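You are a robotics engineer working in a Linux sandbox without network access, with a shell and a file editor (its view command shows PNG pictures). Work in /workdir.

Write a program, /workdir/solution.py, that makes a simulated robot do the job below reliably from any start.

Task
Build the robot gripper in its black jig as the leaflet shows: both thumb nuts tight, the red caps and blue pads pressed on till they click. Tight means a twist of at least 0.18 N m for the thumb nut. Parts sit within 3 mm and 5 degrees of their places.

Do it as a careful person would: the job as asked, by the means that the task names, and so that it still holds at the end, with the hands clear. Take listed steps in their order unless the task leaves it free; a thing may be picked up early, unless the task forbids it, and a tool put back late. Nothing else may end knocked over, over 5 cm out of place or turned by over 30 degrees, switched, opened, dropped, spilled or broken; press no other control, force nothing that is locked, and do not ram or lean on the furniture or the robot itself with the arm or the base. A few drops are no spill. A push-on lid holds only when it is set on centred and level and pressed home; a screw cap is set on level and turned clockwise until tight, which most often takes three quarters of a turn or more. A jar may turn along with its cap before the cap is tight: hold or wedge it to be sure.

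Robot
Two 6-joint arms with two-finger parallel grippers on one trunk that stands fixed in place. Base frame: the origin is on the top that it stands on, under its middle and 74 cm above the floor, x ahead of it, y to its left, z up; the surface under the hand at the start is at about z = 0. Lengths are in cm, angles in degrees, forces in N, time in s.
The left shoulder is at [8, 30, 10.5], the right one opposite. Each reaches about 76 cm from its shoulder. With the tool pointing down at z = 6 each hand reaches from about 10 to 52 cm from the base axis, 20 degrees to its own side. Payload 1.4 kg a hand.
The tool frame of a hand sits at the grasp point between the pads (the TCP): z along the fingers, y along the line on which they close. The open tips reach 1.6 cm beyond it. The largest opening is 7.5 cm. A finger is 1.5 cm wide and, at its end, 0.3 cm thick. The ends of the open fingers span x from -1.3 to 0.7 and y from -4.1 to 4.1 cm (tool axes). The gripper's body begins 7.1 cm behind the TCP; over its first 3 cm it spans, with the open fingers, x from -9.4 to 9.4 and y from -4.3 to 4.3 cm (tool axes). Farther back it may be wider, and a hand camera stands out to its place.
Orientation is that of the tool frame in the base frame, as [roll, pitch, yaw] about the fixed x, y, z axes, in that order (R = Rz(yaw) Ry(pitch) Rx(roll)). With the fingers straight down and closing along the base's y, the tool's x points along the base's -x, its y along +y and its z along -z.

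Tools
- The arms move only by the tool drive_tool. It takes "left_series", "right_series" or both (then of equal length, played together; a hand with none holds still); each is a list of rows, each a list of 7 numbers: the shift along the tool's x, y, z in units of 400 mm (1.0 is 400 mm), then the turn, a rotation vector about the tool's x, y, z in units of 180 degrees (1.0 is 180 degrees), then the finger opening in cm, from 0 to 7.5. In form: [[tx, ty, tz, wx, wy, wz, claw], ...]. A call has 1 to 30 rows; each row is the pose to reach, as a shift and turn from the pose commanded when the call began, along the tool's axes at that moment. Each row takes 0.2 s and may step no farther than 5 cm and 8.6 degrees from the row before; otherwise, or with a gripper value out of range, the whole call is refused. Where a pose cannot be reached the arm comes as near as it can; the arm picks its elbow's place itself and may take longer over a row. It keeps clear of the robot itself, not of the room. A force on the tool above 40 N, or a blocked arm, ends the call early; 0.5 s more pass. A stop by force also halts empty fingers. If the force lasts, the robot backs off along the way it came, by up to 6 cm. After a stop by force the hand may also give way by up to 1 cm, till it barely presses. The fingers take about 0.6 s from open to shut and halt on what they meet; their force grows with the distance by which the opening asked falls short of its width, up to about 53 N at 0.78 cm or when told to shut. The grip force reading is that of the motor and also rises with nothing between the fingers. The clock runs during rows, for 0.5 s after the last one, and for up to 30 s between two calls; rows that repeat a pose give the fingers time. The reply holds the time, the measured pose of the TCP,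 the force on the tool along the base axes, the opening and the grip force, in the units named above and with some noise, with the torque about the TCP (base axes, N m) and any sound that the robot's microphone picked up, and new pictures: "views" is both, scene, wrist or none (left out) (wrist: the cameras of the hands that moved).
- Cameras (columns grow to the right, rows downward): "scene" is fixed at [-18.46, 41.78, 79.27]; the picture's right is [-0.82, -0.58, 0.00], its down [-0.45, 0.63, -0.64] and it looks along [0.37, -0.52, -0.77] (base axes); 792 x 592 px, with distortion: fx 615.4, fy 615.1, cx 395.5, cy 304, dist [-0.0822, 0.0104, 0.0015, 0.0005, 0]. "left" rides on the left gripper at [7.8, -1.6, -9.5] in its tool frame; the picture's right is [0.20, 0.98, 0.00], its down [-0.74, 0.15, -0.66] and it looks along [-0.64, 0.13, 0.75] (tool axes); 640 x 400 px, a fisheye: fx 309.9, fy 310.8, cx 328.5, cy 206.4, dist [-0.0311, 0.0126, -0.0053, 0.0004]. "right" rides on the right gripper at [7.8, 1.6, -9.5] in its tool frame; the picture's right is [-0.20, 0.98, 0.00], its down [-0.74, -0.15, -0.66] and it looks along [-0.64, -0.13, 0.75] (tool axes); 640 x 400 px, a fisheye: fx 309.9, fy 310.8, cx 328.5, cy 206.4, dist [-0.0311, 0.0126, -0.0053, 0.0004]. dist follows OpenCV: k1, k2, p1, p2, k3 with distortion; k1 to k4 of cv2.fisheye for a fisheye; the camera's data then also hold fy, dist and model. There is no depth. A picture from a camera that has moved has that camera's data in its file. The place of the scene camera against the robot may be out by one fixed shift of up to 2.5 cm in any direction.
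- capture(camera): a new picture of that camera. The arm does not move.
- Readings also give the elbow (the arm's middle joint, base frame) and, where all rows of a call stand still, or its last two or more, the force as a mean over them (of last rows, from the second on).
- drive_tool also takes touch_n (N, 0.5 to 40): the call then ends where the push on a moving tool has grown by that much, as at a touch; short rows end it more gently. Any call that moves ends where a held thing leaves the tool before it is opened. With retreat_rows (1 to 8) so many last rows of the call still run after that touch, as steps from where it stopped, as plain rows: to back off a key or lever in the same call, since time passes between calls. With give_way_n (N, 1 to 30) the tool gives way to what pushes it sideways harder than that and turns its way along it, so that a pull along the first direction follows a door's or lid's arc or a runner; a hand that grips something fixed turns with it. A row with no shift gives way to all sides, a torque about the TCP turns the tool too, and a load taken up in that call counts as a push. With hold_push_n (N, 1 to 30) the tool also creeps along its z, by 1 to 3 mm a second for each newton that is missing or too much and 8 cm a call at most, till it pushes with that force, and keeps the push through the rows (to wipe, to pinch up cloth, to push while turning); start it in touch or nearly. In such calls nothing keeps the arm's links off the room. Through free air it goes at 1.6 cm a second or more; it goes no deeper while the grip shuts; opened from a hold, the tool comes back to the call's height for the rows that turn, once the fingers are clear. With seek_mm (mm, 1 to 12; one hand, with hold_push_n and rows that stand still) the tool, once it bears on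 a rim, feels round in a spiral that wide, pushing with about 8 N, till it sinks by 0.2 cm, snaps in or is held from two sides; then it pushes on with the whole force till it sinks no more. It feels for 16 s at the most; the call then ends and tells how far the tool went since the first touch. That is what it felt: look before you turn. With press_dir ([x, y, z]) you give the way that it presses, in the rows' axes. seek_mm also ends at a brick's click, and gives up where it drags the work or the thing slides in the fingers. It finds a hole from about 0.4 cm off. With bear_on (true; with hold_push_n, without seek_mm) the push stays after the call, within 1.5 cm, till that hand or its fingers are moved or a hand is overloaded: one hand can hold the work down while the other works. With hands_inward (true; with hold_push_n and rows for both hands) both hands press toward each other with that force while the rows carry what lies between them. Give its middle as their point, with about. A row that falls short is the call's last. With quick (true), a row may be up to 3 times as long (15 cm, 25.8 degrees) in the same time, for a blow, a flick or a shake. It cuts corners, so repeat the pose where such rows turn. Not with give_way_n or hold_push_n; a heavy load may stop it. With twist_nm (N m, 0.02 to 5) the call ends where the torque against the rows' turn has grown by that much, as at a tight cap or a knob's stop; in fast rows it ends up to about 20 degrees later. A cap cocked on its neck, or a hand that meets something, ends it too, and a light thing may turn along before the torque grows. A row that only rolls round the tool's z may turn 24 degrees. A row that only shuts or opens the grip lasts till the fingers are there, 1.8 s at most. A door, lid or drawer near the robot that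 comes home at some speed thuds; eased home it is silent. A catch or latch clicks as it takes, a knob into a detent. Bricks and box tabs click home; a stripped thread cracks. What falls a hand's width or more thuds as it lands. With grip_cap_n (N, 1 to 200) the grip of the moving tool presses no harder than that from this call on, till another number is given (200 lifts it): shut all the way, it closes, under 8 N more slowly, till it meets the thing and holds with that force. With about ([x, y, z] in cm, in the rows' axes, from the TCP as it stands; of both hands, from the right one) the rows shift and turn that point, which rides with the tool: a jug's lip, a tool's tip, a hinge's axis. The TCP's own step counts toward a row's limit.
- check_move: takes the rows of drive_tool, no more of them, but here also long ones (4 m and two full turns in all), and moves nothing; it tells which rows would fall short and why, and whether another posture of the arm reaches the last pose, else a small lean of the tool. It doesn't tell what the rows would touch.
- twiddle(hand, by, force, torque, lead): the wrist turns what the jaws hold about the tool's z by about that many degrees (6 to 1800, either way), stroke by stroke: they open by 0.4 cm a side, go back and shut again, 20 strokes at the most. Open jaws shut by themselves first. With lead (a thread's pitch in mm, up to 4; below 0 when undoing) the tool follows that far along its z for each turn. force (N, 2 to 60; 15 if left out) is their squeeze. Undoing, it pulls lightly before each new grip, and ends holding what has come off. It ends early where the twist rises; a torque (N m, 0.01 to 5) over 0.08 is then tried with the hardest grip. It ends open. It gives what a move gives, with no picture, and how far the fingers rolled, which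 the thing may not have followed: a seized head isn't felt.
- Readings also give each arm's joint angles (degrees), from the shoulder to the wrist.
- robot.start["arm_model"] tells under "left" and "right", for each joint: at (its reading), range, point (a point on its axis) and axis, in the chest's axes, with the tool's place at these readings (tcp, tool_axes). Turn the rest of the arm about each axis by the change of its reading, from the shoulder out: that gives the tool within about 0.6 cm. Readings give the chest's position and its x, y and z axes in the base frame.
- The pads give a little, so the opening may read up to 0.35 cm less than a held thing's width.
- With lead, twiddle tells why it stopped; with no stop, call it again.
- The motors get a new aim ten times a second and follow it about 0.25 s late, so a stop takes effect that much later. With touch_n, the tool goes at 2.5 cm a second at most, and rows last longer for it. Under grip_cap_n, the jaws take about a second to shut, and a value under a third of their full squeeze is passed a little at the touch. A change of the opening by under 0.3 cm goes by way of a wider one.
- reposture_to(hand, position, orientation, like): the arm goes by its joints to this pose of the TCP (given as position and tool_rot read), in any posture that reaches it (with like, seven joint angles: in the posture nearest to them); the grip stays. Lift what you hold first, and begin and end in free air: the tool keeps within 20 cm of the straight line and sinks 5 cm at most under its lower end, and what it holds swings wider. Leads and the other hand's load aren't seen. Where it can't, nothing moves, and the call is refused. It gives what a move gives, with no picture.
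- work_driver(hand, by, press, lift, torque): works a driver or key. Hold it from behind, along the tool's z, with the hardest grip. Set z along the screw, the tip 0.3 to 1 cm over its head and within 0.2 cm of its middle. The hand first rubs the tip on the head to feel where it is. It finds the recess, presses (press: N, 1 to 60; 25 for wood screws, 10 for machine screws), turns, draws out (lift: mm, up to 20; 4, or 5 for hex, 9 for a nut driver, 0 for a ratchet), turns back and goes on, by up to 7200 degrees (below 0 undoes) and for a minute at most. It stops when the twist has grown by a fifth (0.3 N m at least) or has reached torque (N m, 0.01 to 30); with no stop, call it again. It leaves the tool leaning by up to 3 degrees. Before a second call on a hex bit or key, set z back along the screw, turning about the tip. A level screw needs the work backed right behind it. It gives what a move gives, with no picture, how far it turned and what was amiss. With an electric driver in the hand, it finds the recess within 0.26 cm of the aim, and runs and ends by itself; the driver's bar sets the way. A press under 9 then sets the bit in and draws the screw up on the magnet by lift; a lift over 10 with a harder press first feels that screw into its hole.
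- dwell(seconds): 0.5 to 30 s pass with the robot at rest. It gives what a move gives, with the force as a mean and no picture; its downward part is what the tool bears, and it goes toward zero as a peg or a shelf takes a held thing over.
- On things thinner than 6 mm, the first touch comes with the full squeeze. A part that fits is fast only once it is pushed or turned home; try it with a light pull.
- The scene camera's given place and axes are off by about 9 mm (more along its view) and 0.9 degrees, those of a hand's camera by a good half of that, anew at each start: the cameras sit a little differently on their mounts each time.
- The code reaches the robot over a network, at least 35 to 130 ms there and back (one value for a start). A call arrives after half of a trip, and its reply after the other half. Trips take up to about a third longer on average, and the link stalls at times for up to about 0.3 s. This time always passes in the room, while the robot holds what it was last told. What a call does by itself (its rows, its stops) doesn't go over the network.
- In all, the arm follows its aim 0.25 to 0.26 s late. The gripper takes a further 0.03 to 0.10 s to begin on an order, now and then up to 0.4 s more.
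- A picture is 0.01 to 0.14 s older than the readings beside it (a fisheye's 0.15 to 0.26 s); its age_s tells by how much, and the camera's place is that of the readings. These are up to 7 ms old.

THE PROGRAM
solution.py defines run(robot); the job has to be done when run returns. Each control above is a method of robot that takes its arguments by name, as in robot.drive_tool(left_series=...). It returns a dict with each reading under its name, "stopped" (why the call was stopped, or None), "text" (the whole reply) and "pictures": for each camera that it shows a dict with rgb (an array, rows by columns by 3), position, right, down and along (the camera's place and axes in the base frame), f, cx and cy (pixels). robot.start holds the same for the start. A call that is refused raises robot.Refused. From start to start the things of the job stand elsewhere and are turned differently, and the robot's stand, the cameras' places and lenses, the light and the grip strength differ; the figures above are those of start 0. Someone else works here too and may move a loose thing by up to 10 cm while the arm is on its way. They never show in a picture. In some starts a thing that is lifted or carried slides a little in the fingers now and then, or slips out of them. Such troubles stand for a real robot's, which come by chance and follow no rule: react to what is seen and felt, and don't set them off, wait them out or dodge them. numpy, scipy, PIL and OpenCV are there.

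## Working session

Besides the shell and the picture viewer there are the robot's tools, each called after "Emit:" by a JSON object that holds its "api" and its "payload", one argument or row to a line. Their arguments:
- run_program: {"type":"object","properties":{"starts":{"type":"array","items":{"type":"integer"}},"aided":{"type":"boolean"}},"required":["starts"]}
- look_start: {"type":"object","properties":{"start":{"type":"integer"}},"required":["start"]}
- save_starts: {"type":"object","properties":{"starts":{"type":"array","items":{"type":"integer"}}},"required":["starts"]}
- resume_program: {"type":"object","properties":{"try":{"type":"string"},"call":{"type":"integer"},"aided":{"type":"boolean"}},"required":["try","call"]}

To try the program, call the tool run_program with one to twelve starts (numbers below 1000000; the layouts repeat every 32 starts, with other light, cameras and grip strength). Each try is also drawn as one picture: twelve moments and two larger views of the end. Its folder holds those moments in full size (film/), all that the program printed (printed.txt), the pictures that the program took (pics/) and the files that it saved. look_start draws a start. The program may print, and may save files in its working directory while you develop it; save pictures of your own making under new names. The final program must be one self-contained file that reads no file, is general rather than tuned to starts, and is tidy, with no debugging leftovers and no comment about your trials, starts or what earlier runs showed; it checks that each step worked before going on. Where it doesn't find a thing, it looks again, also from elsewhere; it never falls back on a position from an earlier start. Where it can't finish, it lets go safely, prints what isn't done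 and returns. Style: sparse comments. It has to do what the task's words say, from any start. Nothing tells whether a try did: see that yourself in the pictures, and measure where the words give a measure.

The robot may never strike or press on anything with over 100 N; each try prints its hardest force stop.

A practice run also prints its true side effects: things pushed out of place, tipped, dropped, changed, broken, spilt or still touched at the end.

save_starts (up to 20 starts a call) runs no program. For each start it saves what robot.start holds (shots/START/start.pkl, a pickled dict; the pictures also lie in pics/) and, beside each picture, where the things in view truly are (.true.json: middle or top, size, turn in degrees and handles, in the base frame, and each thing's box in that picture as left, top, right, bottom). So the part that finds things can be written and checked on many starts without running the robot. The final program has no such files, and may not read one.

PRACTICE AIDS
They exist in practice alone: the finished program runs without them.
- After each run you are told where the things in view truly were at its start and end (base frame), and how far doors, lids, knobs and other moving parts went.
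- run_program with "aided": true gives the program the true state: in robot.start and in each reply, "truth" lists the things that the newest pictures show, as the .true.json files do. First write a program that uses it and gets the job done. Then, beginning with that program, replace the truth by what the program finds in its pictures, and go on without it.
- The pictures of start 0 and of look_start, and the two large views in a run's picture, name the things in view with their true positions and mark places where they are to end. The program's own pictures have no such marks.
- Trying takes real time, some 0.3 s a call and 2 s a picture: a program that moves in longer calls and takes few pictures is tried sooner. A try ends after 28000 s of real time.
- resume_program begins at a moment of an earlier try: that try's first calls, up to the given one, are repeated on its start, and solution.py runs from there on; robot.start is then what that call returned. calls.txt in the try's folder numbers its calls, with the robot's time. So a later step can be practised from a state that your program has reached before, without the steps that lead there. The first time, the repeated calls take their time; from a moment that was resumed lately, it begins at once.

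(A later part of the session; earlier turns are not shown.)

View /workdir/v/a.png

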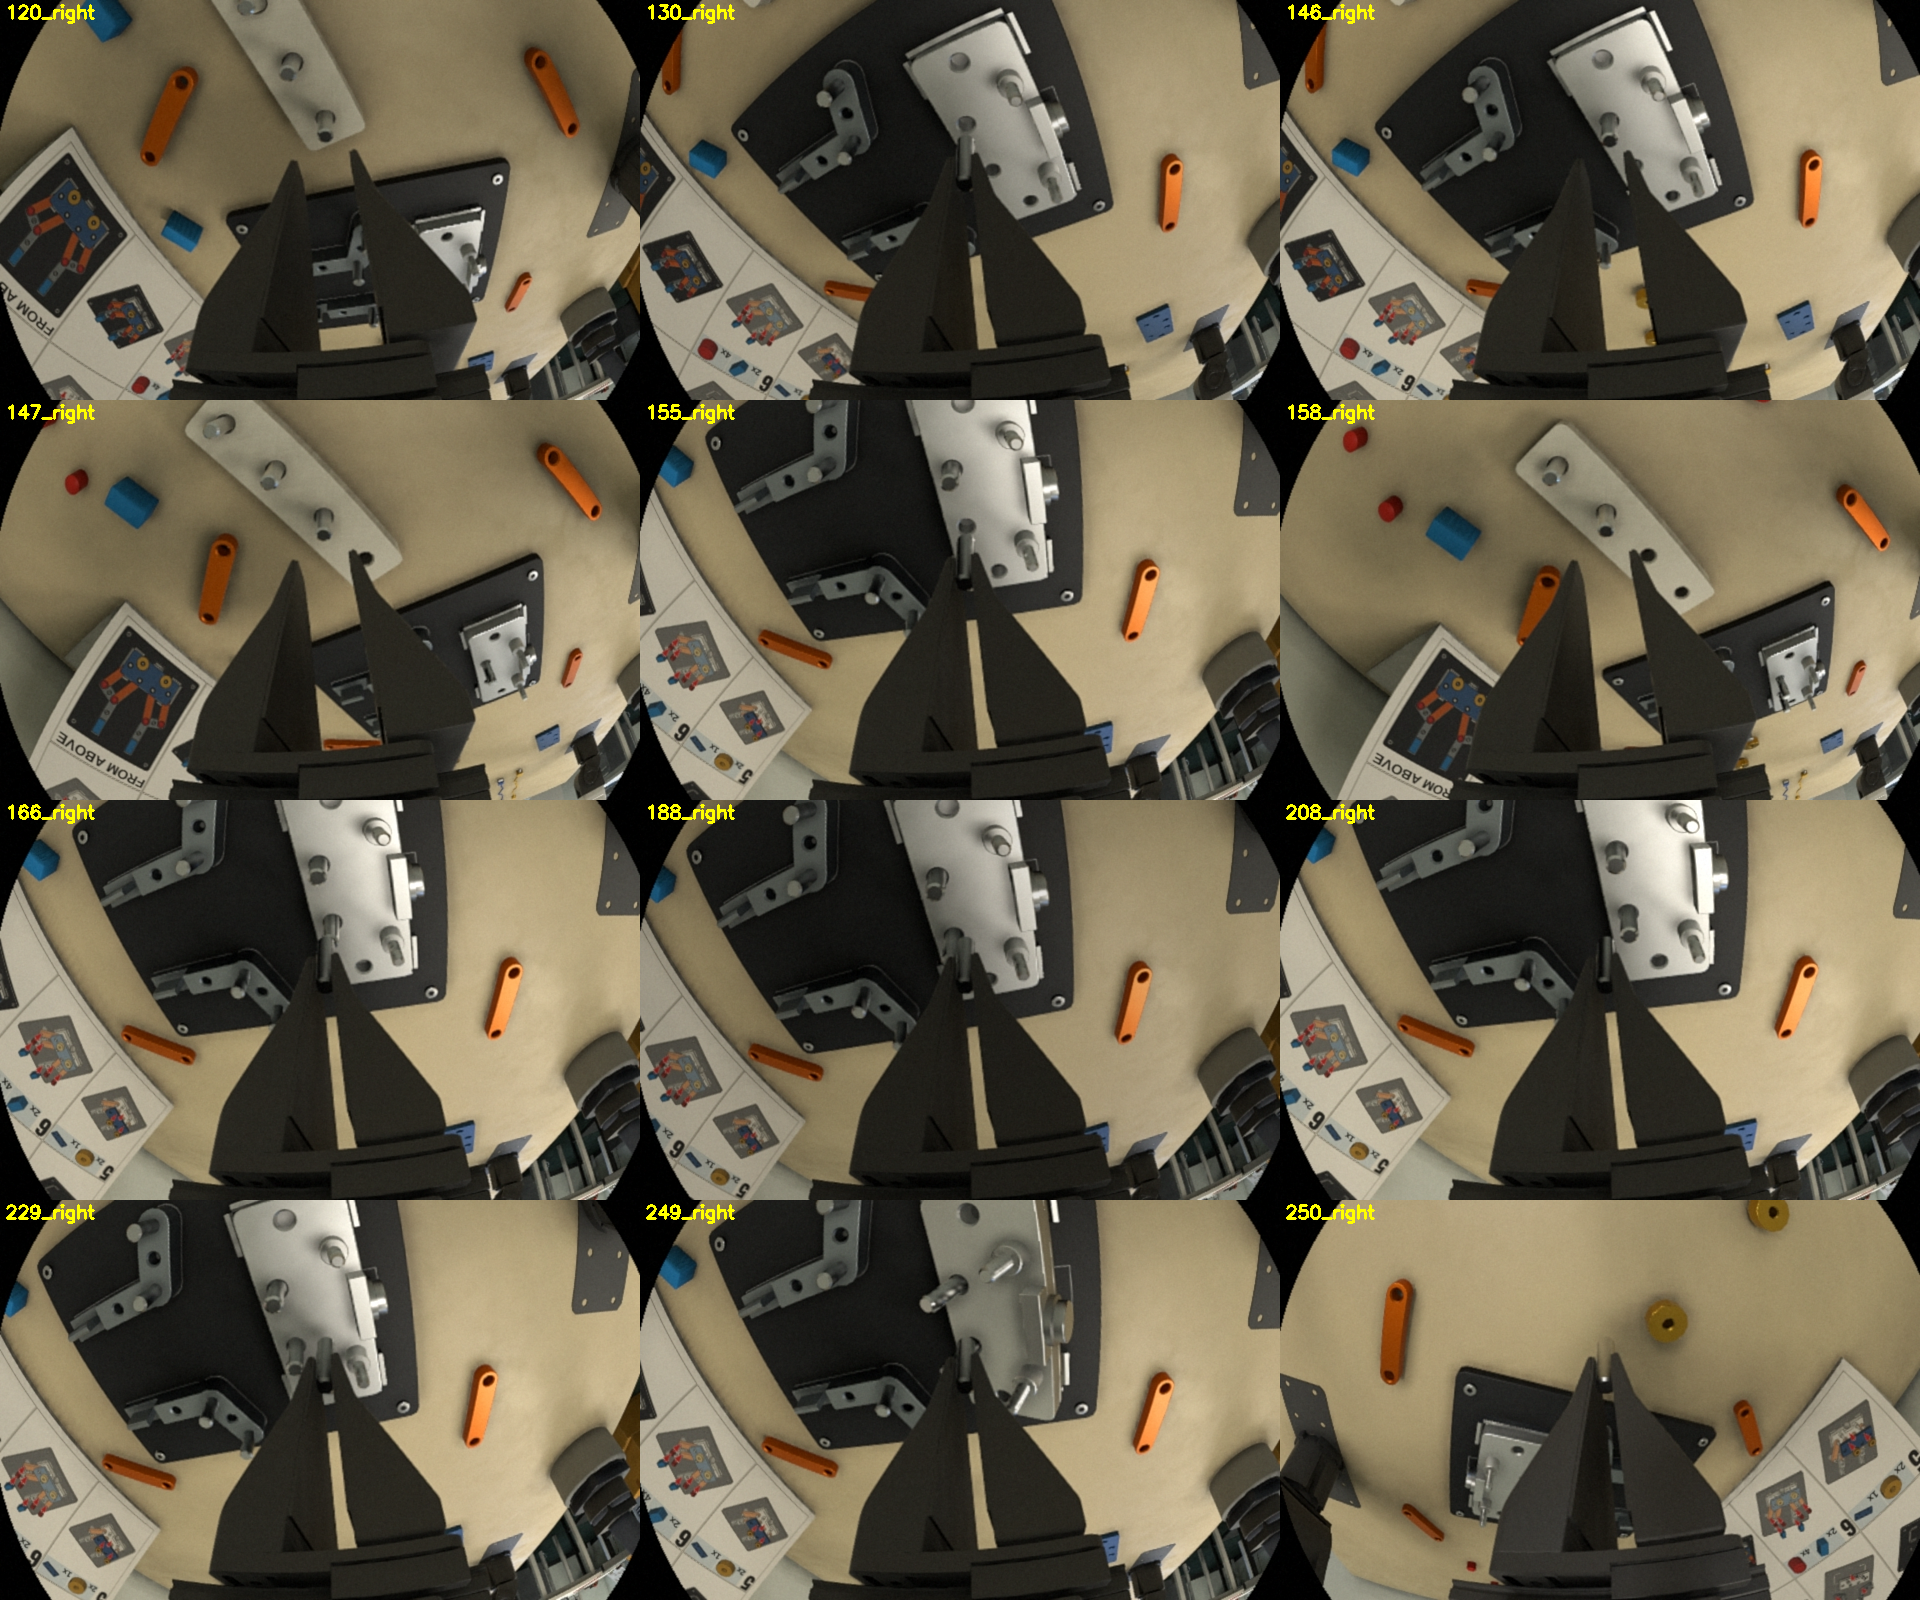

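View /workdir/v/b.png

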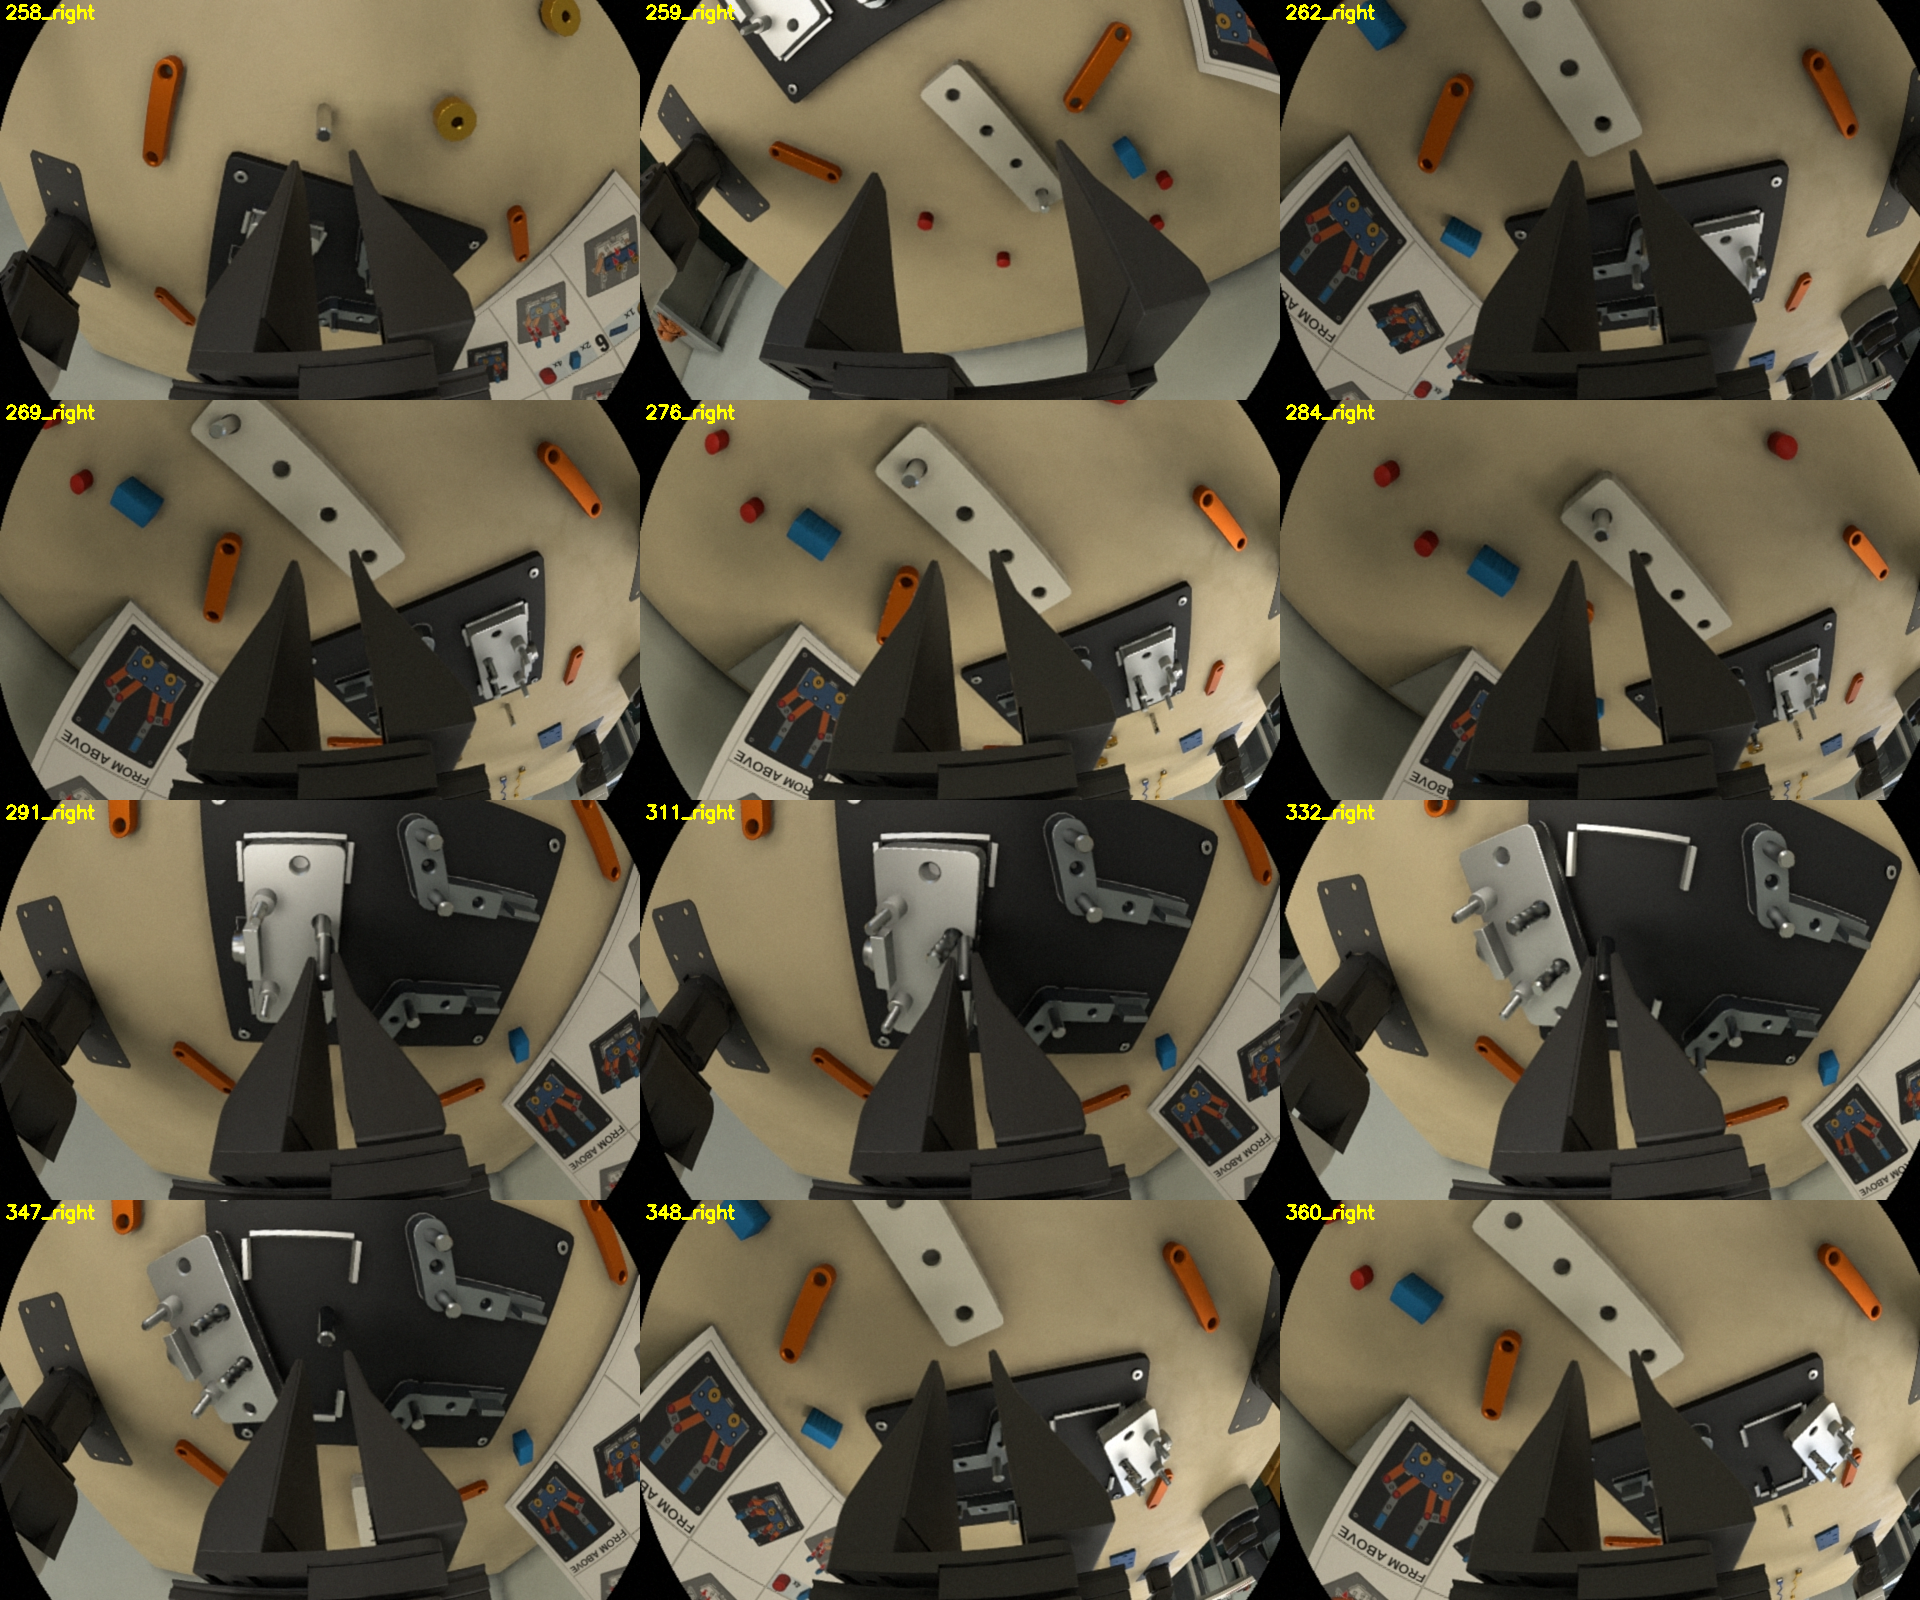

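```bash
cd /workdir; cat src/d_models.py src/i_grasp.py
```

```text
# ---------------------------------------------------------------- the kit

PALM_Y, KNUCKLE, POSTS = -5.66, (3.735, 1.69), ((0.0, 0.0), (3.105, -1.2))
HOLES, STUD, PEGS = ((1.6, 1.505), (4.705, 0.305)), (2.92, -1.385), ((1.553, -0.6), (0.0, 2.78))
PITCH, BLADE_Y = 3.6, 6.04


def both(points):
    return [(m * x, y) for x, y in points for m in (1, -1)]


def jig_shape():
    s = Shape(0.3).prism(rounded(-9.477, 9.477, -10.722, 10.722, 0.66), -0.83, 0, kind=DARK, crease=False)
    for m in (1, -1):
        s.mark(rounded(m * 3.734 - 0.851, m * 3.734 + 0.851, 2.52, 9.4, 0.31), 0, LINE)
        s.mark(stadium((m * 3.738, 1.682), (m * 6.846, 0.495), 0.947), 0, LINE)
        bar = (5.921, 0.35), (5.986, 0.6), (6.28, 0.6)
        s.hull([(m * x, PALM_Y + y, z) for y in (-2.55, 2.55) for x, z in bar], BRIGHT, False)
        for k in (1, -1):
            bar = (2.594, 0.35), (2.765, 0.6), (2.973, 0.6)
            s.hull([(m * x, PALM_Y + k * y, z) for x in (3.61, 5.865) for y, z in bar], BRIGHT, False)
            s.mark(arc((m * 8.322, k * 9.57), 0.458, n=12), 0.27, BRIGHT)
    for peg in both(np.add(PEGS, KNUCKLE)):
        s.mark(arc(peg, 0.29, n=10), 0.605, BRIGHT)
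    s.mark(np.array([(-1.2, -8.3), (-1.2, -9.043), (1.2, -9.043), (1.2, -8.3)]), 0, LINE, False)
    return s.done()


def palm_shape():
    outline = rounded(-5.785, 5.785, -2.487, 2.487, 0.49)
    s = Shape().prism(outline, 0, 1.39, drawn=False).mark(outline, 1.39)
    s.prism(rounded(-1.56, 1.56, -2.49, -1.755, 0), 1.39, 2.38)
    s.prism(rounded(-0.9, 0.9, -3.3, -2.49, 0), 0.1, 2.0, drawn=False)
    for hole in both(HOLES):
        s.mark(arc(hole, 0.497), 1.39)
    for stud in both([STUD]):
        s.post(stud, 0.61, 1.39, 2.43).post(stud, 0.296, 2.43, 4.0)
    return s.done()


def finger_shape(m):
    posts = np.multiply(POSTS, (m, 1))
    s = Shape().prism(stadium(*posts, 0.895), 0.03, 1.34).prism(rounded(-0.8, 0.8, 0, 4.28, 0), 0.03, 1.34)
    s.prism(rounded(-0.8, 0.8, 4.28, 7.6, 0), 0.03, 0.55).prism(rounded(-0.24, 0.24, 5.03, 7.05, 0), 0.55, 1.84)
    for post, peg in zip(posts, np.multiply(PEGS, (m, 1))):
        s.post(post, 0.393, 1.34, 3.27, 0.08).mark(arc(peg, 0.352), 1.34)
    return s.done()


def cover_shape():
    s = Shape().prism(rounded(-5.78, 5.78, -2.485, 2.485, 0.51), 0.05, 0.76, crease=False)
    for hole, r in zip(both([*HOLES, STUD]), (0.46, 0.46, 0.46, 0.46, 0.365, 0.365)):
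        s.mark(arc(hole, r), 0.76)
    return s.done()


def link_shape():
    s = Shape().prism(stadium((0, -3.115), (0, 3.115), 0.777), 0.08, 0.9, crease=False)
    return s.mark(arc((0, 3.112), 0.465), 0.9).mark(arc((0, -3.112), 0.465), 0.9).done()


def rack_shape():
    outline = rounded(-6.99, 6.99, -1.795, 1.795, 0.48)
    s = Shape().prism(outline, 0, 1.6, drawn=False).mark(outline, 1.6)
    for k in range(4):
        s.mark(arc(((k - 1.5) * PITCH, 0), 0.555), 1.6)
    return s.done()


def leaflet_shape(half=21.0):
    s = Shape(1.0).hull([(x, y, z) for x in (-half, half) for y, z in ((0, 0), (15, 26), (20, 0))], drawn=False)
    s.prism(rounded(-half, half, -1, 0, 0), 0, 0.8, drawn=False)
    face = turn(0, 60)
    s.mark(rounded(-half, half, 0, 30, 0), 0.05, plane=face)
    s.mark(rounded(10.78, 19.56, 1.54, 11.6, 0), 0.05, DARK, plane=face)
    for left in (-19.6, 18.8), (-9.5, 17.5), (0.5, 17.6), (10.6, 17.7), (-19.6, 4.3), (-9.5, 4.1), (0.5, 5.7):
        s.mark(np.add(left, [(0, 0), (5.9, -1.85), (9, 2.8), (3.1, 4.65)]), 0.05, DARK, plane=face)
    return s.done()


@lru_cache(None)
def jaw_shape(opening):
    s = Shape()
    rings = ((0.6, -0.6), (0, 0.27), 1.31), ((0.6, -2.91), (0.07, 0.755), -1.35), ((0.63, -6.75), (0.35, 2.46), -5.5)
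    for m in (1, -1):
        tip, neck, root = ([(x, m * (opening / 2 + y), z) for x in xs for y in ys] for xs, ys, z in rings)
        s.hull(tip + neck, DARK, False).hull(neck + root, DARK, False)
    half = max(4.4, opening / 2 + 3)
    return s.prism(rounded(-11, 0.9, -half, half, 0), -10, -5.3, drawn=False).done()


SHAPES = {
    "jig": jig_shape(), "palm": palm_shape(), "right finger": finger_shape(1), "left finger": finger_shape(-1),
    "cover": cover_shape(), "link": link_shape(), "rack": rack_shape(), "leaflet": leaflet_shape(),
    "pin": Shape().post((0, 0), 0.385, 0, 3.28, 0.08).mark(arc((0, 0), 0.32, n=14), 3.28).done(),
    "pad": Shape().prism(rounded(-0.752, 0.752, -1.502, 1.502, 0.19), 0.08, 1.86, crease=False).done(),
    "cap": Shape().post((0, 0), 0.735, 0.08, 1.22, crease=False).done(),
    "nut": Shape().post((0, 0), 1.26, 0.56, 1.48, crease=False).post((0, 0), 0.7, 0, 0.56, drawn=False)
                  .mark(arc((0, 0), 0.33), 1.48).done(),
}


# ---------------------------------------------------------------- choosing grasps

def grips(xs, ys, yaw, width, tips):
    """Spots at which a part is held, the hand's yaw there (None for any), its width, the fingertips' height."""
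    return [((x, y), yaw, width, tips) for x in xs for y in ys]


GRIPS = {"palm": grips((2.3, -2.3, 3.1, -3.1), [0], 0, 4.97, 0.7),
         "left finger": grips([0], (2.5, 3.2), 90, 1.6, 0.3),
         "right finger": grips([0], (2.5, 3.2), 90, 1.6, 0.3),
         "pin": grips([0], [0], None, 0.8, 2.0),
         "link": grips([0], (0, 1.3, -1.3), 90, 1.56, 0.15),
         "cover": grips((0, 2.5, -2.5), [0], 0, 4.97, 0.15),
         "nut": grips([0], [0], None, 2.52, 0.7),
         "pad": grips([0], [0], 90, 1.5, 0.7),
         "cap": grips([0], [0], None, 1.47, 0.3)}
# Grips that are only good for getting a part out of a tight spot.
BY_POST, BY_BLADE = grips([0], [0], None, 0.8, 1.8), grips([0], [6], 90, 0.5, 0.8)
SPARE_GRIPS = {"palm": grips((4.4, -4.4), [0], 0, 4.97, 0.5),
               "left finger": BY_POST + grips([-3.105], [-1.2], None, 0.8, 1.8) + BY_BLADE,
               "right finger": BY_POST + grips([3.105], [-1.2], None, 0.8, 1.8) + BY_BLADE,
               "link": grips([0], (2.6, -2.6), 90, 1.56, 0.15),
               "cover": grips((4.4, -4.4), [0], 0, 4.97, 0.15),
               "nut": grips([0], [0], None, 2.52, 1.05),
               "pad": grips([0], [0], 0, 3.0, 0.7) + grips([0], (0, 0.9, -0.9), 90, 1.5, 1.1)}
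HOVER = 3.5


class Grasp:
    """The tool's pose in a part's frame as it takes the part, and once the shut jaws have squared the part up."""

    def __init__(self, kind, spot, yaw, width, tips, pitch, roll=0, skew=0):
        tips = 0.1 if roll and tips < 1 else tips
        self.kind, self.width, self.tips, self.pitch, self.roll, self.skew = kind, width, tips, pitch, roll, skew
        self.wide = (width + 1.3) / np.cos(rad(skew)) + 2 * abs(np.tan(rad(skew))) + abs(np.tan(rad(roll)))
        self.free = width + 0.9
        pinch = tips + 0.35 * np.cos(rad(pitch)) + 0.6 * abs(np.sin(rad(pitch)))
        self.square = tool_pose((*spot, pinch), yaw, pitch) @ shift(z=0.35 - TIP)
        pinch += self.wide / 2 * abs(np.sin(rad(roll)))
        self.tool = tool_pose((*spot, pinch), yaw + skew, pitch, roll) @ shift(z=0.35 - TIP)
        self.cost = (abs(pitch) / 10 + (abs(pitch) > 20) + abs(roll) / 5 + abs(skew) / 8
                     + 0.3 * abs(norm(spot) - norm(GRIPS[kind][0][0])))

    @lru_cache(None)
    def fits(self):
        span = self.width / np.cos(rad(self.skew)) + 1.2 * abs(np.tan(rad(self.skew)))
        upper = self.tips + span * abs(np.sin(rad(self.roll)))
        if self.roll and upper > min(SHAPES[self.kind].points[:, 2].max() - 0.3, self.tips + 0.9):
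            return False
        return self.wide <= OPEN and gap_to([Thing(self.kind, np.eye(4))], jaw_shape(round(self.wide, 1)), self.tool) > 0.1


@lru_cache(None)
def grasps(kind, rough=False):
    found = []
    for spot, yaw, width, tips in GRIPS[kind] + SPARE_GRIPS.get(kind, []) * rough:
        yaws = [yaw, yaw + 180] if yaw is not None else range(0, 360, 20) if "finger" in kind else [0]
        pitches = (0, -8, 8, -15, 15, 22, 30) + (-22, 37, 45, 52) * rough
        rolls = (0, -10, 10, -20, 20, -28, 28) if rough and width < 4 and kind != "pin" else [0]
        skews = (0, -18, 18, -33, 33) if rough and yaw is not None else [0]
        found += [Grasp(kind, spot, a, width, tips, *lean) for a in yaws for lean in product(pitches, rolls, skews)]
    return sorted(found, key=lambda g: g.cost)


def twins(kind, pose):
    """The poses in which a part looks the same as at this one."""
    step = 15 if GRIPS[kind][0][1] is None else LOOKS[kind][2]
    return [pose @ turn(2, a) for a in range(0, 360, step)]


def backed(tool, height, upright):
    """The tool raised by this height, straight up or back along its fingers."""
    return shift(z=height) @ tool if upright else tool @ shift(z=height / tool[2, 2])


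def strain(arm, tool, opening, but=(), rise=HOVER, upright=True, least=1.2, leeway=0.08):
    """How awkward it is for the arm to come down to this pose; None if it cannot."""
    q = arm.solve(tool, 2.5)
    above = None if q is None else arm.solve(backed(tool, rise, upright), 2.5)
    if above is None:
        return None
    misses = np.array([norm(step[3:]) for T in arm.bench.failed if norm((step := to_vec(inv(T) @ tool))[:3]) < 2.5])
    around, balls = arm.surroundings(arm.other.rest), arm.balls(q, opening)[12:25]
    room = min(arm.room(joints, opening, None, around)[0] for joints in (q, above))
    room = min(room, 0.8 + (balls[:, 2] - balls[:, 3]).min())
    others = arm.bench.near(tool[:3, 3], 14, but) + [arm.bench.jig]
    for thing in others if room >= least else ():
        room = min(room, 1 + (thing.distance(balls[:, :3]) - balls[:, 3]).min())
    gap = room >= least and gap_to(others, jaw_shape(round(opening, 1)), tool)
    if not gap >= leeway or (misses < 28).sum() > 1:
        return None
    return (8 / min(arm.chain.slack(q), arm.chain.slack(above)) + 3 / min(room, 4) + 0.2 / min(gap, 0.8)
            + abs(q[4]) / 30 + (1 + 3 * np.exp(-misses / 40)).sum())


def easiest(options):
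    return min((o for o in options if o[0] is not None), key=lambda o: o[0], default=None)


def in_view(arm, tool, spot):
    """Whether the leaflet leaves the camera of the hovering hand a view of this spot."""
    leaflet = arm.bench.leaflet
    eye, spot = apply(inv(leaflet.pose), [(backed(tool, HOVER, False) @ arm.mount)[:3, 3], (*spot[:2], 1.5)])
    return not leaflet.shape.hides(eye, spot[None], 0.7)[0]


def to_take(arm, grasp, pose, but=(), least=1.2):
    """The least strain with which this grasp takes the part at this pose, and the part's twin for it."""
    upright, leeway = grasp.kind == "pin", min(0.28, least / 3)
    best = easiest((strain(arm, twin @ grasp.tool, grasp.wide, but, HOVER, upright, least, leeway), twin)
                   for twin in twins(grasp.kind, pose) if in_view(arm, twin @ grasp.tool, pose[:3, 3]))
    return best if best and grasp.fits() else None


def to_leave(arm, grasp, pose, but=(), least=1.2):
    return easiest((strain(arm, twin @ grasp.square, grasp.free, but, HOVER, True, least), twin)
                   for twin in twins(grasp.kind, pose))


def twin_of(way):
    if way is None:
        raise Trouble("there is no room for the hand")
    return way[1]
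```

```bash
cd /workdir; cat src/g_find.py src/h_scout.py
```

```text
# ---------------------------------------------------------------- looking

def lock_on(picture, shape, poses, reach, blockers=(), every=2):
    """The best of these poses once each has been slid over the picture, and its score."""
    best = 0.0, poses[0]
    for pose in poses:
        trace = Trace(picture, shape, pose, blockers, every)
        if len(trace.p) > 4:
            step, score = trace.slide(reach)
            if score > best[0]:
                best = score, panned(picture, pose, trace.uv.mean(0), step)
    return best


def spot_jig(picture, slop):
    """The jig's pose in the robot's base frame, from a camera whose axes are off by up to `slop` degrees."""
    cell, shape = 0.6, SHAPES["jig"]
    xy = np.stack(np.meshgrid(np.arange(-35, 85, cell), np.arange(-70, 70, cell)), -1)
    points = apply(inv(picture.given), np.dstack([xy, np.full(xy.shape[:2], JIG[2, 3])]))
    uv = picture.lens.project(points)
    shown = picture.lens.shows(uv) & (points[..., 2] > 1)
    light = sample(cv2.GaussianBlur(picture.colour[..., 0], (0, 0), 1), uv)
    dark = (np.clip((0.5 - light / np.percentile(light[shown], 70)) / 0.15, -1, 1) * shown).astype(np.float32)
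    patch, scores = np.stack(np.meshgrid(*[np.arange(-28, 29) * cell] * 2), -1), []
    for yaw in range(0, 180, 6):
        outside = (abs(patch @ turn(2, yaw)[:2, :2]) - (9.5, 10.7)).max(-1)
        plate, ring = outside < 0, (outside > 0.3) & (outside < 2.5)
        scores.append(cv2.filter2D(dark, -1, plate / plate.sum() - ring / ring.sum(), borderType=cv2.BORDER_CONSTANT))
    scores = np.array(scores)
    peaks = np.argwhere((scores == ndimage.maximum_filter(scores, (5, 9, 9), mode="wrap")) & (scores > 0.5))
    best = 0.0, None
    for k, row, column in sorted(peaks, key=lambda i: -scores[tuple(i)])[:6]:
        for flip in (0, 180):
            pose = inv(picture.given) @ flat(*xy[row, column], 6 * k + flip) @ JIG
            yaws, lifts = np.arange(-3 - slop, 4 + slop, 3), np.arange(-slop, slop + 1, 3) / 2
            tries = [pose @ flat(0, 0, a, z) for a, z in product(yaws, lifts)]
            pose = lock_on(picture, shape, tries, 12 + 4 * slop, every=3)[1]
            fit = Fit(picture, shape, pose, sure(2, 2, 1.5, 1 + slop, 1 + slop, 5), reaches=(5 + slop, 5, 3, 2))
            score = fit.support * fit.seen / fit.whole
            if score > best[0]:
                best = score, picture.given @ fit.pose
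    return best


# A part's colour against the table's, as log(red / green) and log(blue / green).
TINTS = {"table": (0, 0), "grey": (-0.04, 0.15), "cap": (1.0, -0.04), "link": (0.6, -0.9), "nut": (0.17, -0.65),
         "pad": (-0.95, 0.55), "cover": (-0.48, 0.53)}
# Each kind's tint, its area from above and the turn after which it looks the same.
LOOKS = {"palm": ("grey", 62, 360), "left finger": ("grey", 18, 360), "right finger": ("grey", 18, 360),
         "rack": ("grey", 52, 180), "cover": ("cover", 56, 360), "link": ("link", 11.5, 180),
         "pad": ("pad", 4.5, 180), "nut": ("nut", 5, 0), "cap": ("cap", 1.8, 0)}
CELL = 0.25


def on_table(pose):
    return flat(*pose[:2, 3], yaw_of(pose))


def all_yaws(kind):
    return np.arange(0, LOOKS[kind][2] or 1, 8.0 if SHAPES[kind].radius > 3 else 15.0)


def likeliest(things):
    return max(filter(None, things), key=lambda t: t.quality, default=None)


def find_leaflet(picture, camera, blockers=()):
    """The leaflet's best-fitting place behind the jig."""
    shape, back, best = SHAPES["leaflet"], inv(camera), Thing("leaflet", np.eye(4))
    steps = np.stack(np.meshgrid(np.arange(-5, 5, 0.35), np.arange(-4, 4, 0.35), [0.0]), -1).reshape(-1, 1, 3)
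    for x in (-6, 4):
        for yaw in np.arange(-6, 7, 1.5):
            pose = flat(x, 19, yaw)
            trace = Trace(picture, shape, back @ pose, blockers, 3)
            if trace.weight.sum() < 0.3 * trace.whole:
                break
            scores = trace.scores(picture.lens.project(apply(back, apply(pose, trace.p) + steps)))
            if scores.max() > best.quality:
                best = Thing("leaflet", shift(*steps[scores.argmax(), 0]) @ pose, scores.max())
    return best


class View:
    """A hand camera's picture, with the arm's state when it was taken."""

    def __init__(self, arm):
        self.arm, self.cal, self.bench = arm, arm.cal, arm.bench
        pictures = arm.reply.get("pictures") or arm.robot.capture(camera=arm.name)["pictures"]
        self.picture = Picture(pictures[arm.name])
        self.state, self.jaws = (arm.index, arm.q, arm.lash), jaw_shape(round(arm.width, 1))

    @property
    def camera(self):
        return self.cal.tool(*self.state) @ self.arm.mount

    def blockers(self, things=(), margin=0.12):
        back, held = inv(self.camera), self.arm.held
        found = [(self.jaws, inv(self.arm.mount), 0.15)] + [(t.shape, back @ t.pose, margin) for t in things]
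        return found + ([(held.shape, inv(self.arm.mount) @ held.pose, 0.2)] if held else [])

    def prior(self, seen, *sigmas):
        return np.linalg.inv(self.cal.doubt(*self.state, seen) + np.diag(np.square(sigmas)))

    def learn_jaws(self):
        pose = inv(self.arm.mount)
        tries = [pose @ flat(0, 0, a) @ shift(-0.64 * d, 0, 0.75 * d) for a in (-2, 0, 2) for d in (-1, -0.5, 0, 0.5, 1)]
        start = lock_on(self.picture, self.jaws, tries, 45)[1]
        fit = Fit(self.picture, self.jaws, start, sure(0.6, 0.6, 0.6, 2, 2, 2), reaches=(12, 6, 3, 2), mean=pose)
        if fit.support > 0.6:
            self.cal.learn("jaws", *self.state, fit)
        return fit.support > 0.6

    def learn_jig(self, on_it=()):
        shape, pose = SHAPES["jig"], inv(self.camera) @ JIG
        blockers, start = self.blockers([*self.bench.built, *on_it], 0.3), pose
        spread = np.sqrt(np.diag(self.cal.doubt(*self.state, pose)))
        if spread[:2].max() > 0.2:
            yaws, lifts = (np.arange(-int(n), int(n) + 1) for n in (spread[5], 2 * spread[2]))
            tries = [pose @ flat(0, 0, 2.5 * a, z) for a, z in product(yaws, lifts)]
            start = lock_on(self.picture, shape, tries, 60, blockers, 3)[1]
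        reaches = (12, 8, 5, 3) if spread[:2].max() > 0.2 else (6, 3)
        fit = Fit(self.picture, shape, start, self.prior(pose, *[0.1] * 6) / 4, blockers, reaches, pose)
        if fit.support < 0.68 or fit.seen < 90:
            return None
        self.cal.learn("jig", *self.state, fit)
        return fit

    def table_map(self):
        """The table from above: each cell's place, and its tint's number or -1 where it is not seen."""
        (x0, y0), (x1, y1) = self.bench.FREE
        cells = np.stack(np.meshgrid(np.arange(x0, x1, CELL), np.arange(y0, y1, CELL), [0.7]), -1)[:, :, 0]
        coarse = cells[2::4, 2::4]
        shown = self.arm.sees(self.state[1], coarse.reshape(-1, 3)).reshape(coarse.shape[:2])
        shown = np.kron(shown, np.ones((4, 4))) > 0
        tints = np.full(shown.shape, -1)
        if shown.sum() > 1000:
            pixels = self.picture.lens.project(apply(inv(self.camera), cells[shown]))
            logs = np.log(sample(cv2.GaussianBlur(self.picture.rgb, (0, 0), 1.0), pixels) + np.float32(8))
            chroma = logs[:, ::2] - logs[:, 1:2]
            bare = (logs[:, 1] > np.percentile(logs[:, 1], 80) - 0.7) & (chroma[:, 1] < np.percentile(chroma[:, 1], 70))
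            chroma -= np.median(chroma[bare], 0)
            tints[shown] = cdist(chroma * (1, 0.7), np.array(list(TINTS.values())) * (1, 0.7)).argmin(1)
        return cells, tints

    def fit_loose(self, kind, pose, perched=False):
        """A part refined from about this pose, flat on the table or perched on other things; or None."""
        shape, seen, spin = SHAPES[kind], inv(self.camera) @ pose, 12 if LOOKS[kind][2] else 0.1
        prior = self.prior(seen, 1, 1, *((0.8, 10, 10) if perched else (0.03, 0.2, 0.2)), spin)
        blockers = self.blockers(self.bench.screens(pose[:3, 3]), -0.3 if perched else 0.12)
        fit = Fit(self.picture, shape, seen, prior, blockers, (8, 5, 3, 2)[not perched:])
        if fit.support < 0.55 or fit.seen < 0.35 * fit.whole:
            return None
        share = min(1.0, fit.seen / Trace(self.picture, shape, fit.pose).weight.sum(), 1.6 * fit.seen / fit.whole)
        pose, quality = self.camera @ fit.pose, fit.support * share ** 0.5 - norm(fit.pose[:3, 3]) / 200
        raised = apply(pose, shape.centre)[2] > shape.centre[2] + 0.35 or tilt_of(pose) > 2.5
        thing = Thing(kind, self.rested(shape, pose) if perched and raised else on_table(pose), quality)
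        thing.fit, thing.raised, thing.perched = fit, raised, perched and raised
        return thing

    def refit(self, thing):
        return self.fit_loose(thing.kind, thing.pose, thing.perched)

    def rested(self, shape, pose):
        """The pose, brought nearer along the line of sight if it sinks a little into the table or the jig."""
        points, sight = apply(pose, shape.points), self.camera[:3, 3] - apply(pose, shape.centre)
        sunk = -min(0, points[:, 2].min(), SHAPES["jig"].distance(points - JIG[:3, 3]).min())
        return shift(*sight / sight[2] * min(sunk, 0.3)) @ pose

    def matches(self, kind, spot, yaws, reach):
        """Level poses within reach of a spot at which a part's outline lies on edges, each after its score."""
        shape, back, found = SHAPES[kind], inv(self.camera), []
        reach = int(np.clip(reach * self.picture.lens.f[0] / norm(apply(back, spot)), 5, 55))
        blockers = self.blockers(self.bench.screens(spot))
        for yaw in yaws:
            pose = flat(*spot[:2], yaw, spot[2]) @ shift(*-shape.points[:, :2].mean(0))
            trace = Trace(self.picture, shape, back @ pose, blockers, 2 if shape.radius > 3 else 1)
            if trace.weight.sum() > 0.25 * trace.whole:
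                step, score = trace.slide(reach)
                centre = apply(pose, shape.centre)
                ray = self.camera[:3, :3] @ self.picture.lens.rays(self.picture.lens.project(apply(back, centre)) + step)
                moved = self.camera[:3, 3] + ray * (centre[2] - self.camera[2, 3]) / ray[2]
                found.append((score, shift(*moved - centre) @ pose))
        return sorted(found, key=lambda match: -match[0])

    def search(self, kind, spot, axis=None):
        """The best fit of this kind of part near a spot on the table, at any turn or along an axis."""
        yaws = all_yaws(kind)
        if axis is not None:
            yaws = [axis + a + b for a in range(0, LOOKS[kind][2], 180) for b in range(-16, 17, 4)]
        tries = self.matches(kind, np.r_[spot[:2], 0], yaws, 0.5 + SHAPES[kind].radius / 3)
        return likeliest(self.fit_loose(kind, pose) for _, pose in tries[:4])

    def find_perched(self, kind, cells):
        """Looks over these cells for a part that has fallen on the jig or on other parts."""
        things, fits = [self.bench.jig, *self.bench.built, *self.bench.loose], []
        cells = cells[self.arm.sees(self.state[1], cells * (1, 1, 0) + (0, 0, 5.5)) > 0.5]
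        for xy in np.unique(np.round(cells[:, :2] / 6) * 6, axis=0):
            top = max((t.points[:, 2].max() for t in things if t.distance([(*xy, 1)])[0] < 4), default=0)
            tries = [m for z in np.arange(0.4, top, 0.8) for m in self.matches(kind, np.r_[xy, z], all_yaws(kind), 3.3)]
            fits += [self.fit_loose(kind, pose, True) for _, pose in sorted(tries, key=lambda match: -match[0])[:4]]
        self.all_fits = fits  #DBG
        best = likeliest(t for t in fits if t and t.perched and self.may_lie(t))
        if best and best.quality > 0.46:
            self.note(best)

    def may_lie(self, thing):
        """Whether a part could truly lie like this, rather than being a pattern of the jig or of the parts in it."""
        built, light = self.bench.built, self.picture.colour[..., 0]
        middles = apply(inv(self.camera) @ thing.pose, [corners.mean(0) for corners in thing.shape.corners])
        return (np.median(sample(light, self.picture.lens.project(middles))) > 0.3 * np.percentile(light, 70)
                and thing.points[:, 2].min() > -0.2 and tilt_of(thing.pose) < 40
                and gap_to(built, thing.shape, thing.pose) > -0.35
                and all(norm(t.centre - thing.centre) > 1.5 for t in built if t.kind == thing.kind))

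    def blobs(self, cells, tints):
        """Patches that are not table: the kinds each may be, its middle, and its axis if it has one."""
        for number, tint in list(enumerate(TINTS))[1:]:
            mask = cv2.morphologyEx(np.uint8(tints == number), cv2.MORPH_CLOSE, np.ones((3, 3)))
            mask = cv2.morphologyEx(mask, cv2.MORPH_OPEN, np.ones((3, 3)))
            labels, count = ndimage.label(cv2.dilate(mask, np.ones((3, 3))))
            for label in range(1, count + 1):
                points = cells[(labels == label) & (mask > 0)]
                kinds = [kind for kind, (own, area, _) in LOOKS.items()
                         if own == tint and 0.35 < len(points) * CELL ** 2 / area < 2 + 3 / area ** 0.5]
                if kinds:
                    sizes, axes = np.linalg.eigh(np.cov(points[:, :2].T))
                    axis = deg(np.arctan2(axes[1, 1], axes[0, 1])) if sizes[1] > 3.5 * sizes[0] else None
                    yield kinds, points.mean(0), axis

    def find_parts(self):
        """Brings the list of loose parts up to date with this picture."""
        cells, tints = self.table_map()
        loose = self.bench.loose
        for thing in list(loose):
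            under = tints[norm(cells[..., :2] - thing.points.mean(0)[:2], axis=-1) < 1.6]
            if thing.kind in LOOKS and (under == 0).all():
                loose.remove(thing)
        for kinds, spot, axis in self.blobs(cells, tints):
            best = likeliest(t for t in loose if t.kind in kinds and norm(t.centre - spot) < 1 + t.shape.radius / 3)
            known = best and best.quality > 0.75 - norm(spot - self.camera[:3, 3]) / 200
            yaws = {"link": axis and axis + 90, "rack": axis, "cover": axis}
            best = known and self.refit(best) or likeliest(self.search(kind, spot, yaws.get(kind)) for kind in kinds)
            if best and best.quality > 0.4:
                self.note(best)

    def note(self, thing, surely=False):
        """Enters a part in the list, unless a better sighting claims its place and is not belied here."""
        rivals = [t for t in self.bench.loose if t.kind in LOOKS and norm(t.centre - thing.centre) < 9
                  and (norm(t.centre - thing.centre) < 1 or gap_to([t], thing.shape, thing.pose) < -0.2)]
        if thing.fit.support > 0.7 and thing.fit.seen > 80 and thing.quality > 0.55 and not thing.raised:
            self.cal.learn(thing.kind, *self.state, thing.fit)
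        for rival in () if surely else rivals:
            if rival.quality > thing.quality and (thing.quality < 0.55 or self.refit(rival)):
                return
        self.bench.loose[:] = [t for t in self.bench.loose if t not in rivals] + [thing]
        if thing.kind == "rack" and (surely or thing.quality > 0.5):
            self.bench.fill_rack(thing)


# ---------------------------------------------------------------- getting to know the bench

FOLDED, UPRIGHT = (-20, 100, 80), (4, 82, 80)


class Scout:
    """Finds the jig, calibrates the arms on it and keeps track of the loose parts."""

    def __init__(self, robot):
        self.robot, self.cal, self.bench = robot, Calibration(), Bench()
        self.arms = [Arm(robot, i, self.cal, self.bench) for i in (0, 1)]
        self.arms[0].other, self.arms[1].other = self.arms[::-1]
        self.rng = np.random.default_rng(1)

    def find_jig(self):
        """Looks with the scene camera, then with the hands drawn in, sweeping them round."""
        pictures = [Picture(self.robot.start["pictures"]["scene"])]
        for swing in (0, 25, 50, -25, None):
            for picture in pictures:
                score, pose = spot_jig(picture, 6 * picture.lens.fisheye)
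                if score > 0.42:
                    self.cal.expect_jig(pose)
                    return self.note_leaflet(find_leaflet(picture, JIG @ inv(pose) @ picture.given))
            if swing is None:
                raise Trouble("the jig is nowhere to be seen")
            pictures = []
            for arm in self.arms:
                side = np.sign(arm.chain.base[1])
                arm.play([np.array([arm.rest[0] - side * swing, *FOLDED, 0, -40 * side])], look=True)
                pictures.append(View(arm).picture)
            pictures.insert(0, Picture(self.robot.capture(camera="scene")["pictures"]["scene"]))

    def viewpoints(self, arm, targets, distances, count, floor=ALOFT, pitches=(-35, 25)):
        """Clear tool poses whose camera looks at one of the targets."""
        found, around = [], arm.surroundings()
        sight = arm.mount[:3, :3] @ (0, -0.24, 0.97)
        for _ in range(40 * count):
            tool = tool_pose((0, 0, 0), self.rng.uniform(-180, 180), self.rng.uniform(*pitches), self.rng.uniform(-14, 14))
            target = targets[self.rng.integers(len(targets))]
            tool[:3, 3] = target - tool[:3, :3] @ (arm.mount[:3, 3] + sight * self.rng.uniform(*distances))
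            q = arm.solve(tool, 6) if tool[2, 3] > floor else None
            if q is not None and (arm.room(q, OPEN, None, around) >= np.array([4, floor])).all():
                found.append((tool, q))
                if len(found) == count:
                    break
        return found

    def choose_rest(self, arm):
        """A folded posture, as far from the parts and the other arm as the room allows."""
        around, best = arm.surroundings(), -np.inf
        for azimuth, fold in product(np.arange(arm.chain.low[0] + 8, arm.chain.high[0] - 7, 12), (FOLDED, UPRIGHT)):
            q = np.array([azimuth, *fold, 0, 0]) - self.cal.own(arm.index)[:6]
            hand, elbow = self.cal.tool(arm.index, q, 0 * q)[:2, 3], arm.balls(q, OPEN)[6, :2]
            away = min(norm(hand - arm.other.foot[:2]), 65) + min(norm(elbow - arm.other.foot[:2]), 63)
            score = min(norm(hand), 45) + away - 0.08 * abs(azimuth)
            if arm.room(q, OPEN, None, around)[0] > 4 and score > best:
                best, arm.rest = score, q

    def park(self, arm):
        if not arm.resting:
            arm.travel(self.cal.tool(arm.index, arm.rest, arm.lash))

    def calibrate(self, arm):
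        """Looks at the jig from varied postures; returns those in which it looked for parts too."""
        arm.drive([arm.reading] * 2, OPEN, look=True)
        knows_jaws, learnt, visited, searched = View(arm).learn_jaws(), 0, [arm.q], []
        targets = np.c_[self.rng.uniform(-4, 4, (30, 2)), np.zeros(30)]
        for _ in range(14):
            floor = (10.5, 9, 8, ALOFT + 0.5)[min(learnt, 3)]
            options = (self.viewpoints(arm, targets, (19, 32), 16, floor)
                       or self.viewpoints(arm, targets, (25, 48), 16, floor, (-10, 40)))
            if not options or learnt == 9:
                break
            novelty = [norm((np.array(visited) - q) * (1, 1, 1, 1, 2, 0.5), axis=1).min() - 0.1 * abs(q - arm.q).max()
                       for _, q in options]
            view = self.look(arm, options[int(np.argmax(novelty))][0])
            if view:
                visited.append(arm.q)
                knows_jaws = view.learn_jaws() if not knows_jaws or learnt in (2, 6) else True
                learnt += view.learn_jig() is not None
                if learnt > 2:
                    self.take_in(view)
                    searched.append(arm.q)
        return searched

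    def look(self, arm, tool):
        try:
            arm.travel(tool, OPEN, look=True)
        except Trouble:
            return None
        return View(arm)

    def take_in(self, view):
        if self.bench.leaflet.quality < 0.5:
            self.note_leaflet(find_leaflet(view.picture, view.camera, view.blockers()))
        view.find_parts()

    def note_leaflet(self, leaflet):
        if leaflet.quality > max(0.38, self.bench.leaflet.quality):
            self.bench.leaflet = leaflet

    def table_cells(self):
        (x0, y0), (x1, y1) = self.bench.FREE
        cells = np.stack(np.meshgrid(np.arange(x0 + 2, x1, 3), np.arange(y0 + 2, y1, 3), [0.7]), -1).reshape(-1, 3)
        robot = np.array([self.cal.stand[:3, 3], *(arm.foot for arm in self.arms)])
        return cells[(self.bench.distance(cells) > 0.8) & (cdist(cells[:, :2], robot[:, :2]).min(1) > 6)
                     & (self.bench.jig.shape.distance(cells - (0, 0, 1)) > 0.5)]

    def survey(self, arm, cells, weights, wanted):
        """Looks at cells, the weightiest first, until the wanted parts are known; yields each view."""
        for _ in range(9):
            urge = weights.copy()
            for thing in self.bench.loose:
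                urge[norm((cells - thing.centre)[:, :2], axis=1) < 3] *= 1 + 30 * (thing.quality <= 0.52)
            within = urge * (norm(cells - arm.foot, axis=1) < 78)
            if not self.missing(wanted) or within.sum() < 0.1:
                return
            targets = cells[self.rng.choice(len(cells), 40, p=within / within.sum())]
            options = self.viewpoints(arm, targets, (20, 38), 30, ALOFT + 1.5 * bool(self.bench.built), (-35, 35))
            sights = [arm.sees(q, cells) for _, q in options]
            gains = [urge @ s / (1 + abs(q - arm.q).max() / 400) for s, (_, q) in zip(sights, options)]
            if not options or max(gains) < 0.04 * urge.sum():
                return
            k = int(np.argmax(gains))
            view = self.look(arm, options[k][0])
            weights *= 1 - sights[k] * (1 if view else 0.5)
            if view:
                self.take_in(view)
                yield view

    def missing(self, wanted):
        known = [t.kind for t in self.bench.loose if t.quality > 0.52]
        return any(wanted.count(kind) > known.count(kind) for kind in wanted)

    def get_ready(self, wanted):
        """Finds the jig, calibrates both arms and maps the wanted parts."""
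        self.find_jig()
        far, near = sorted(self.arms, key=lambda arm: -norm(arm.foot[:2]))
        self.choose_rest(far)
        self.choose_rest(near)
        cells = self.table_cells()
        weights = np.ones(len(cells))
        for arm in (far, near):
            self.park(arm.other)
            for q in self.calibrate(arm):
                weights *= 1 - 0.8 * arm.sees(q, cells)
            list(self.survey(arm, cells, weights, wanted))
```

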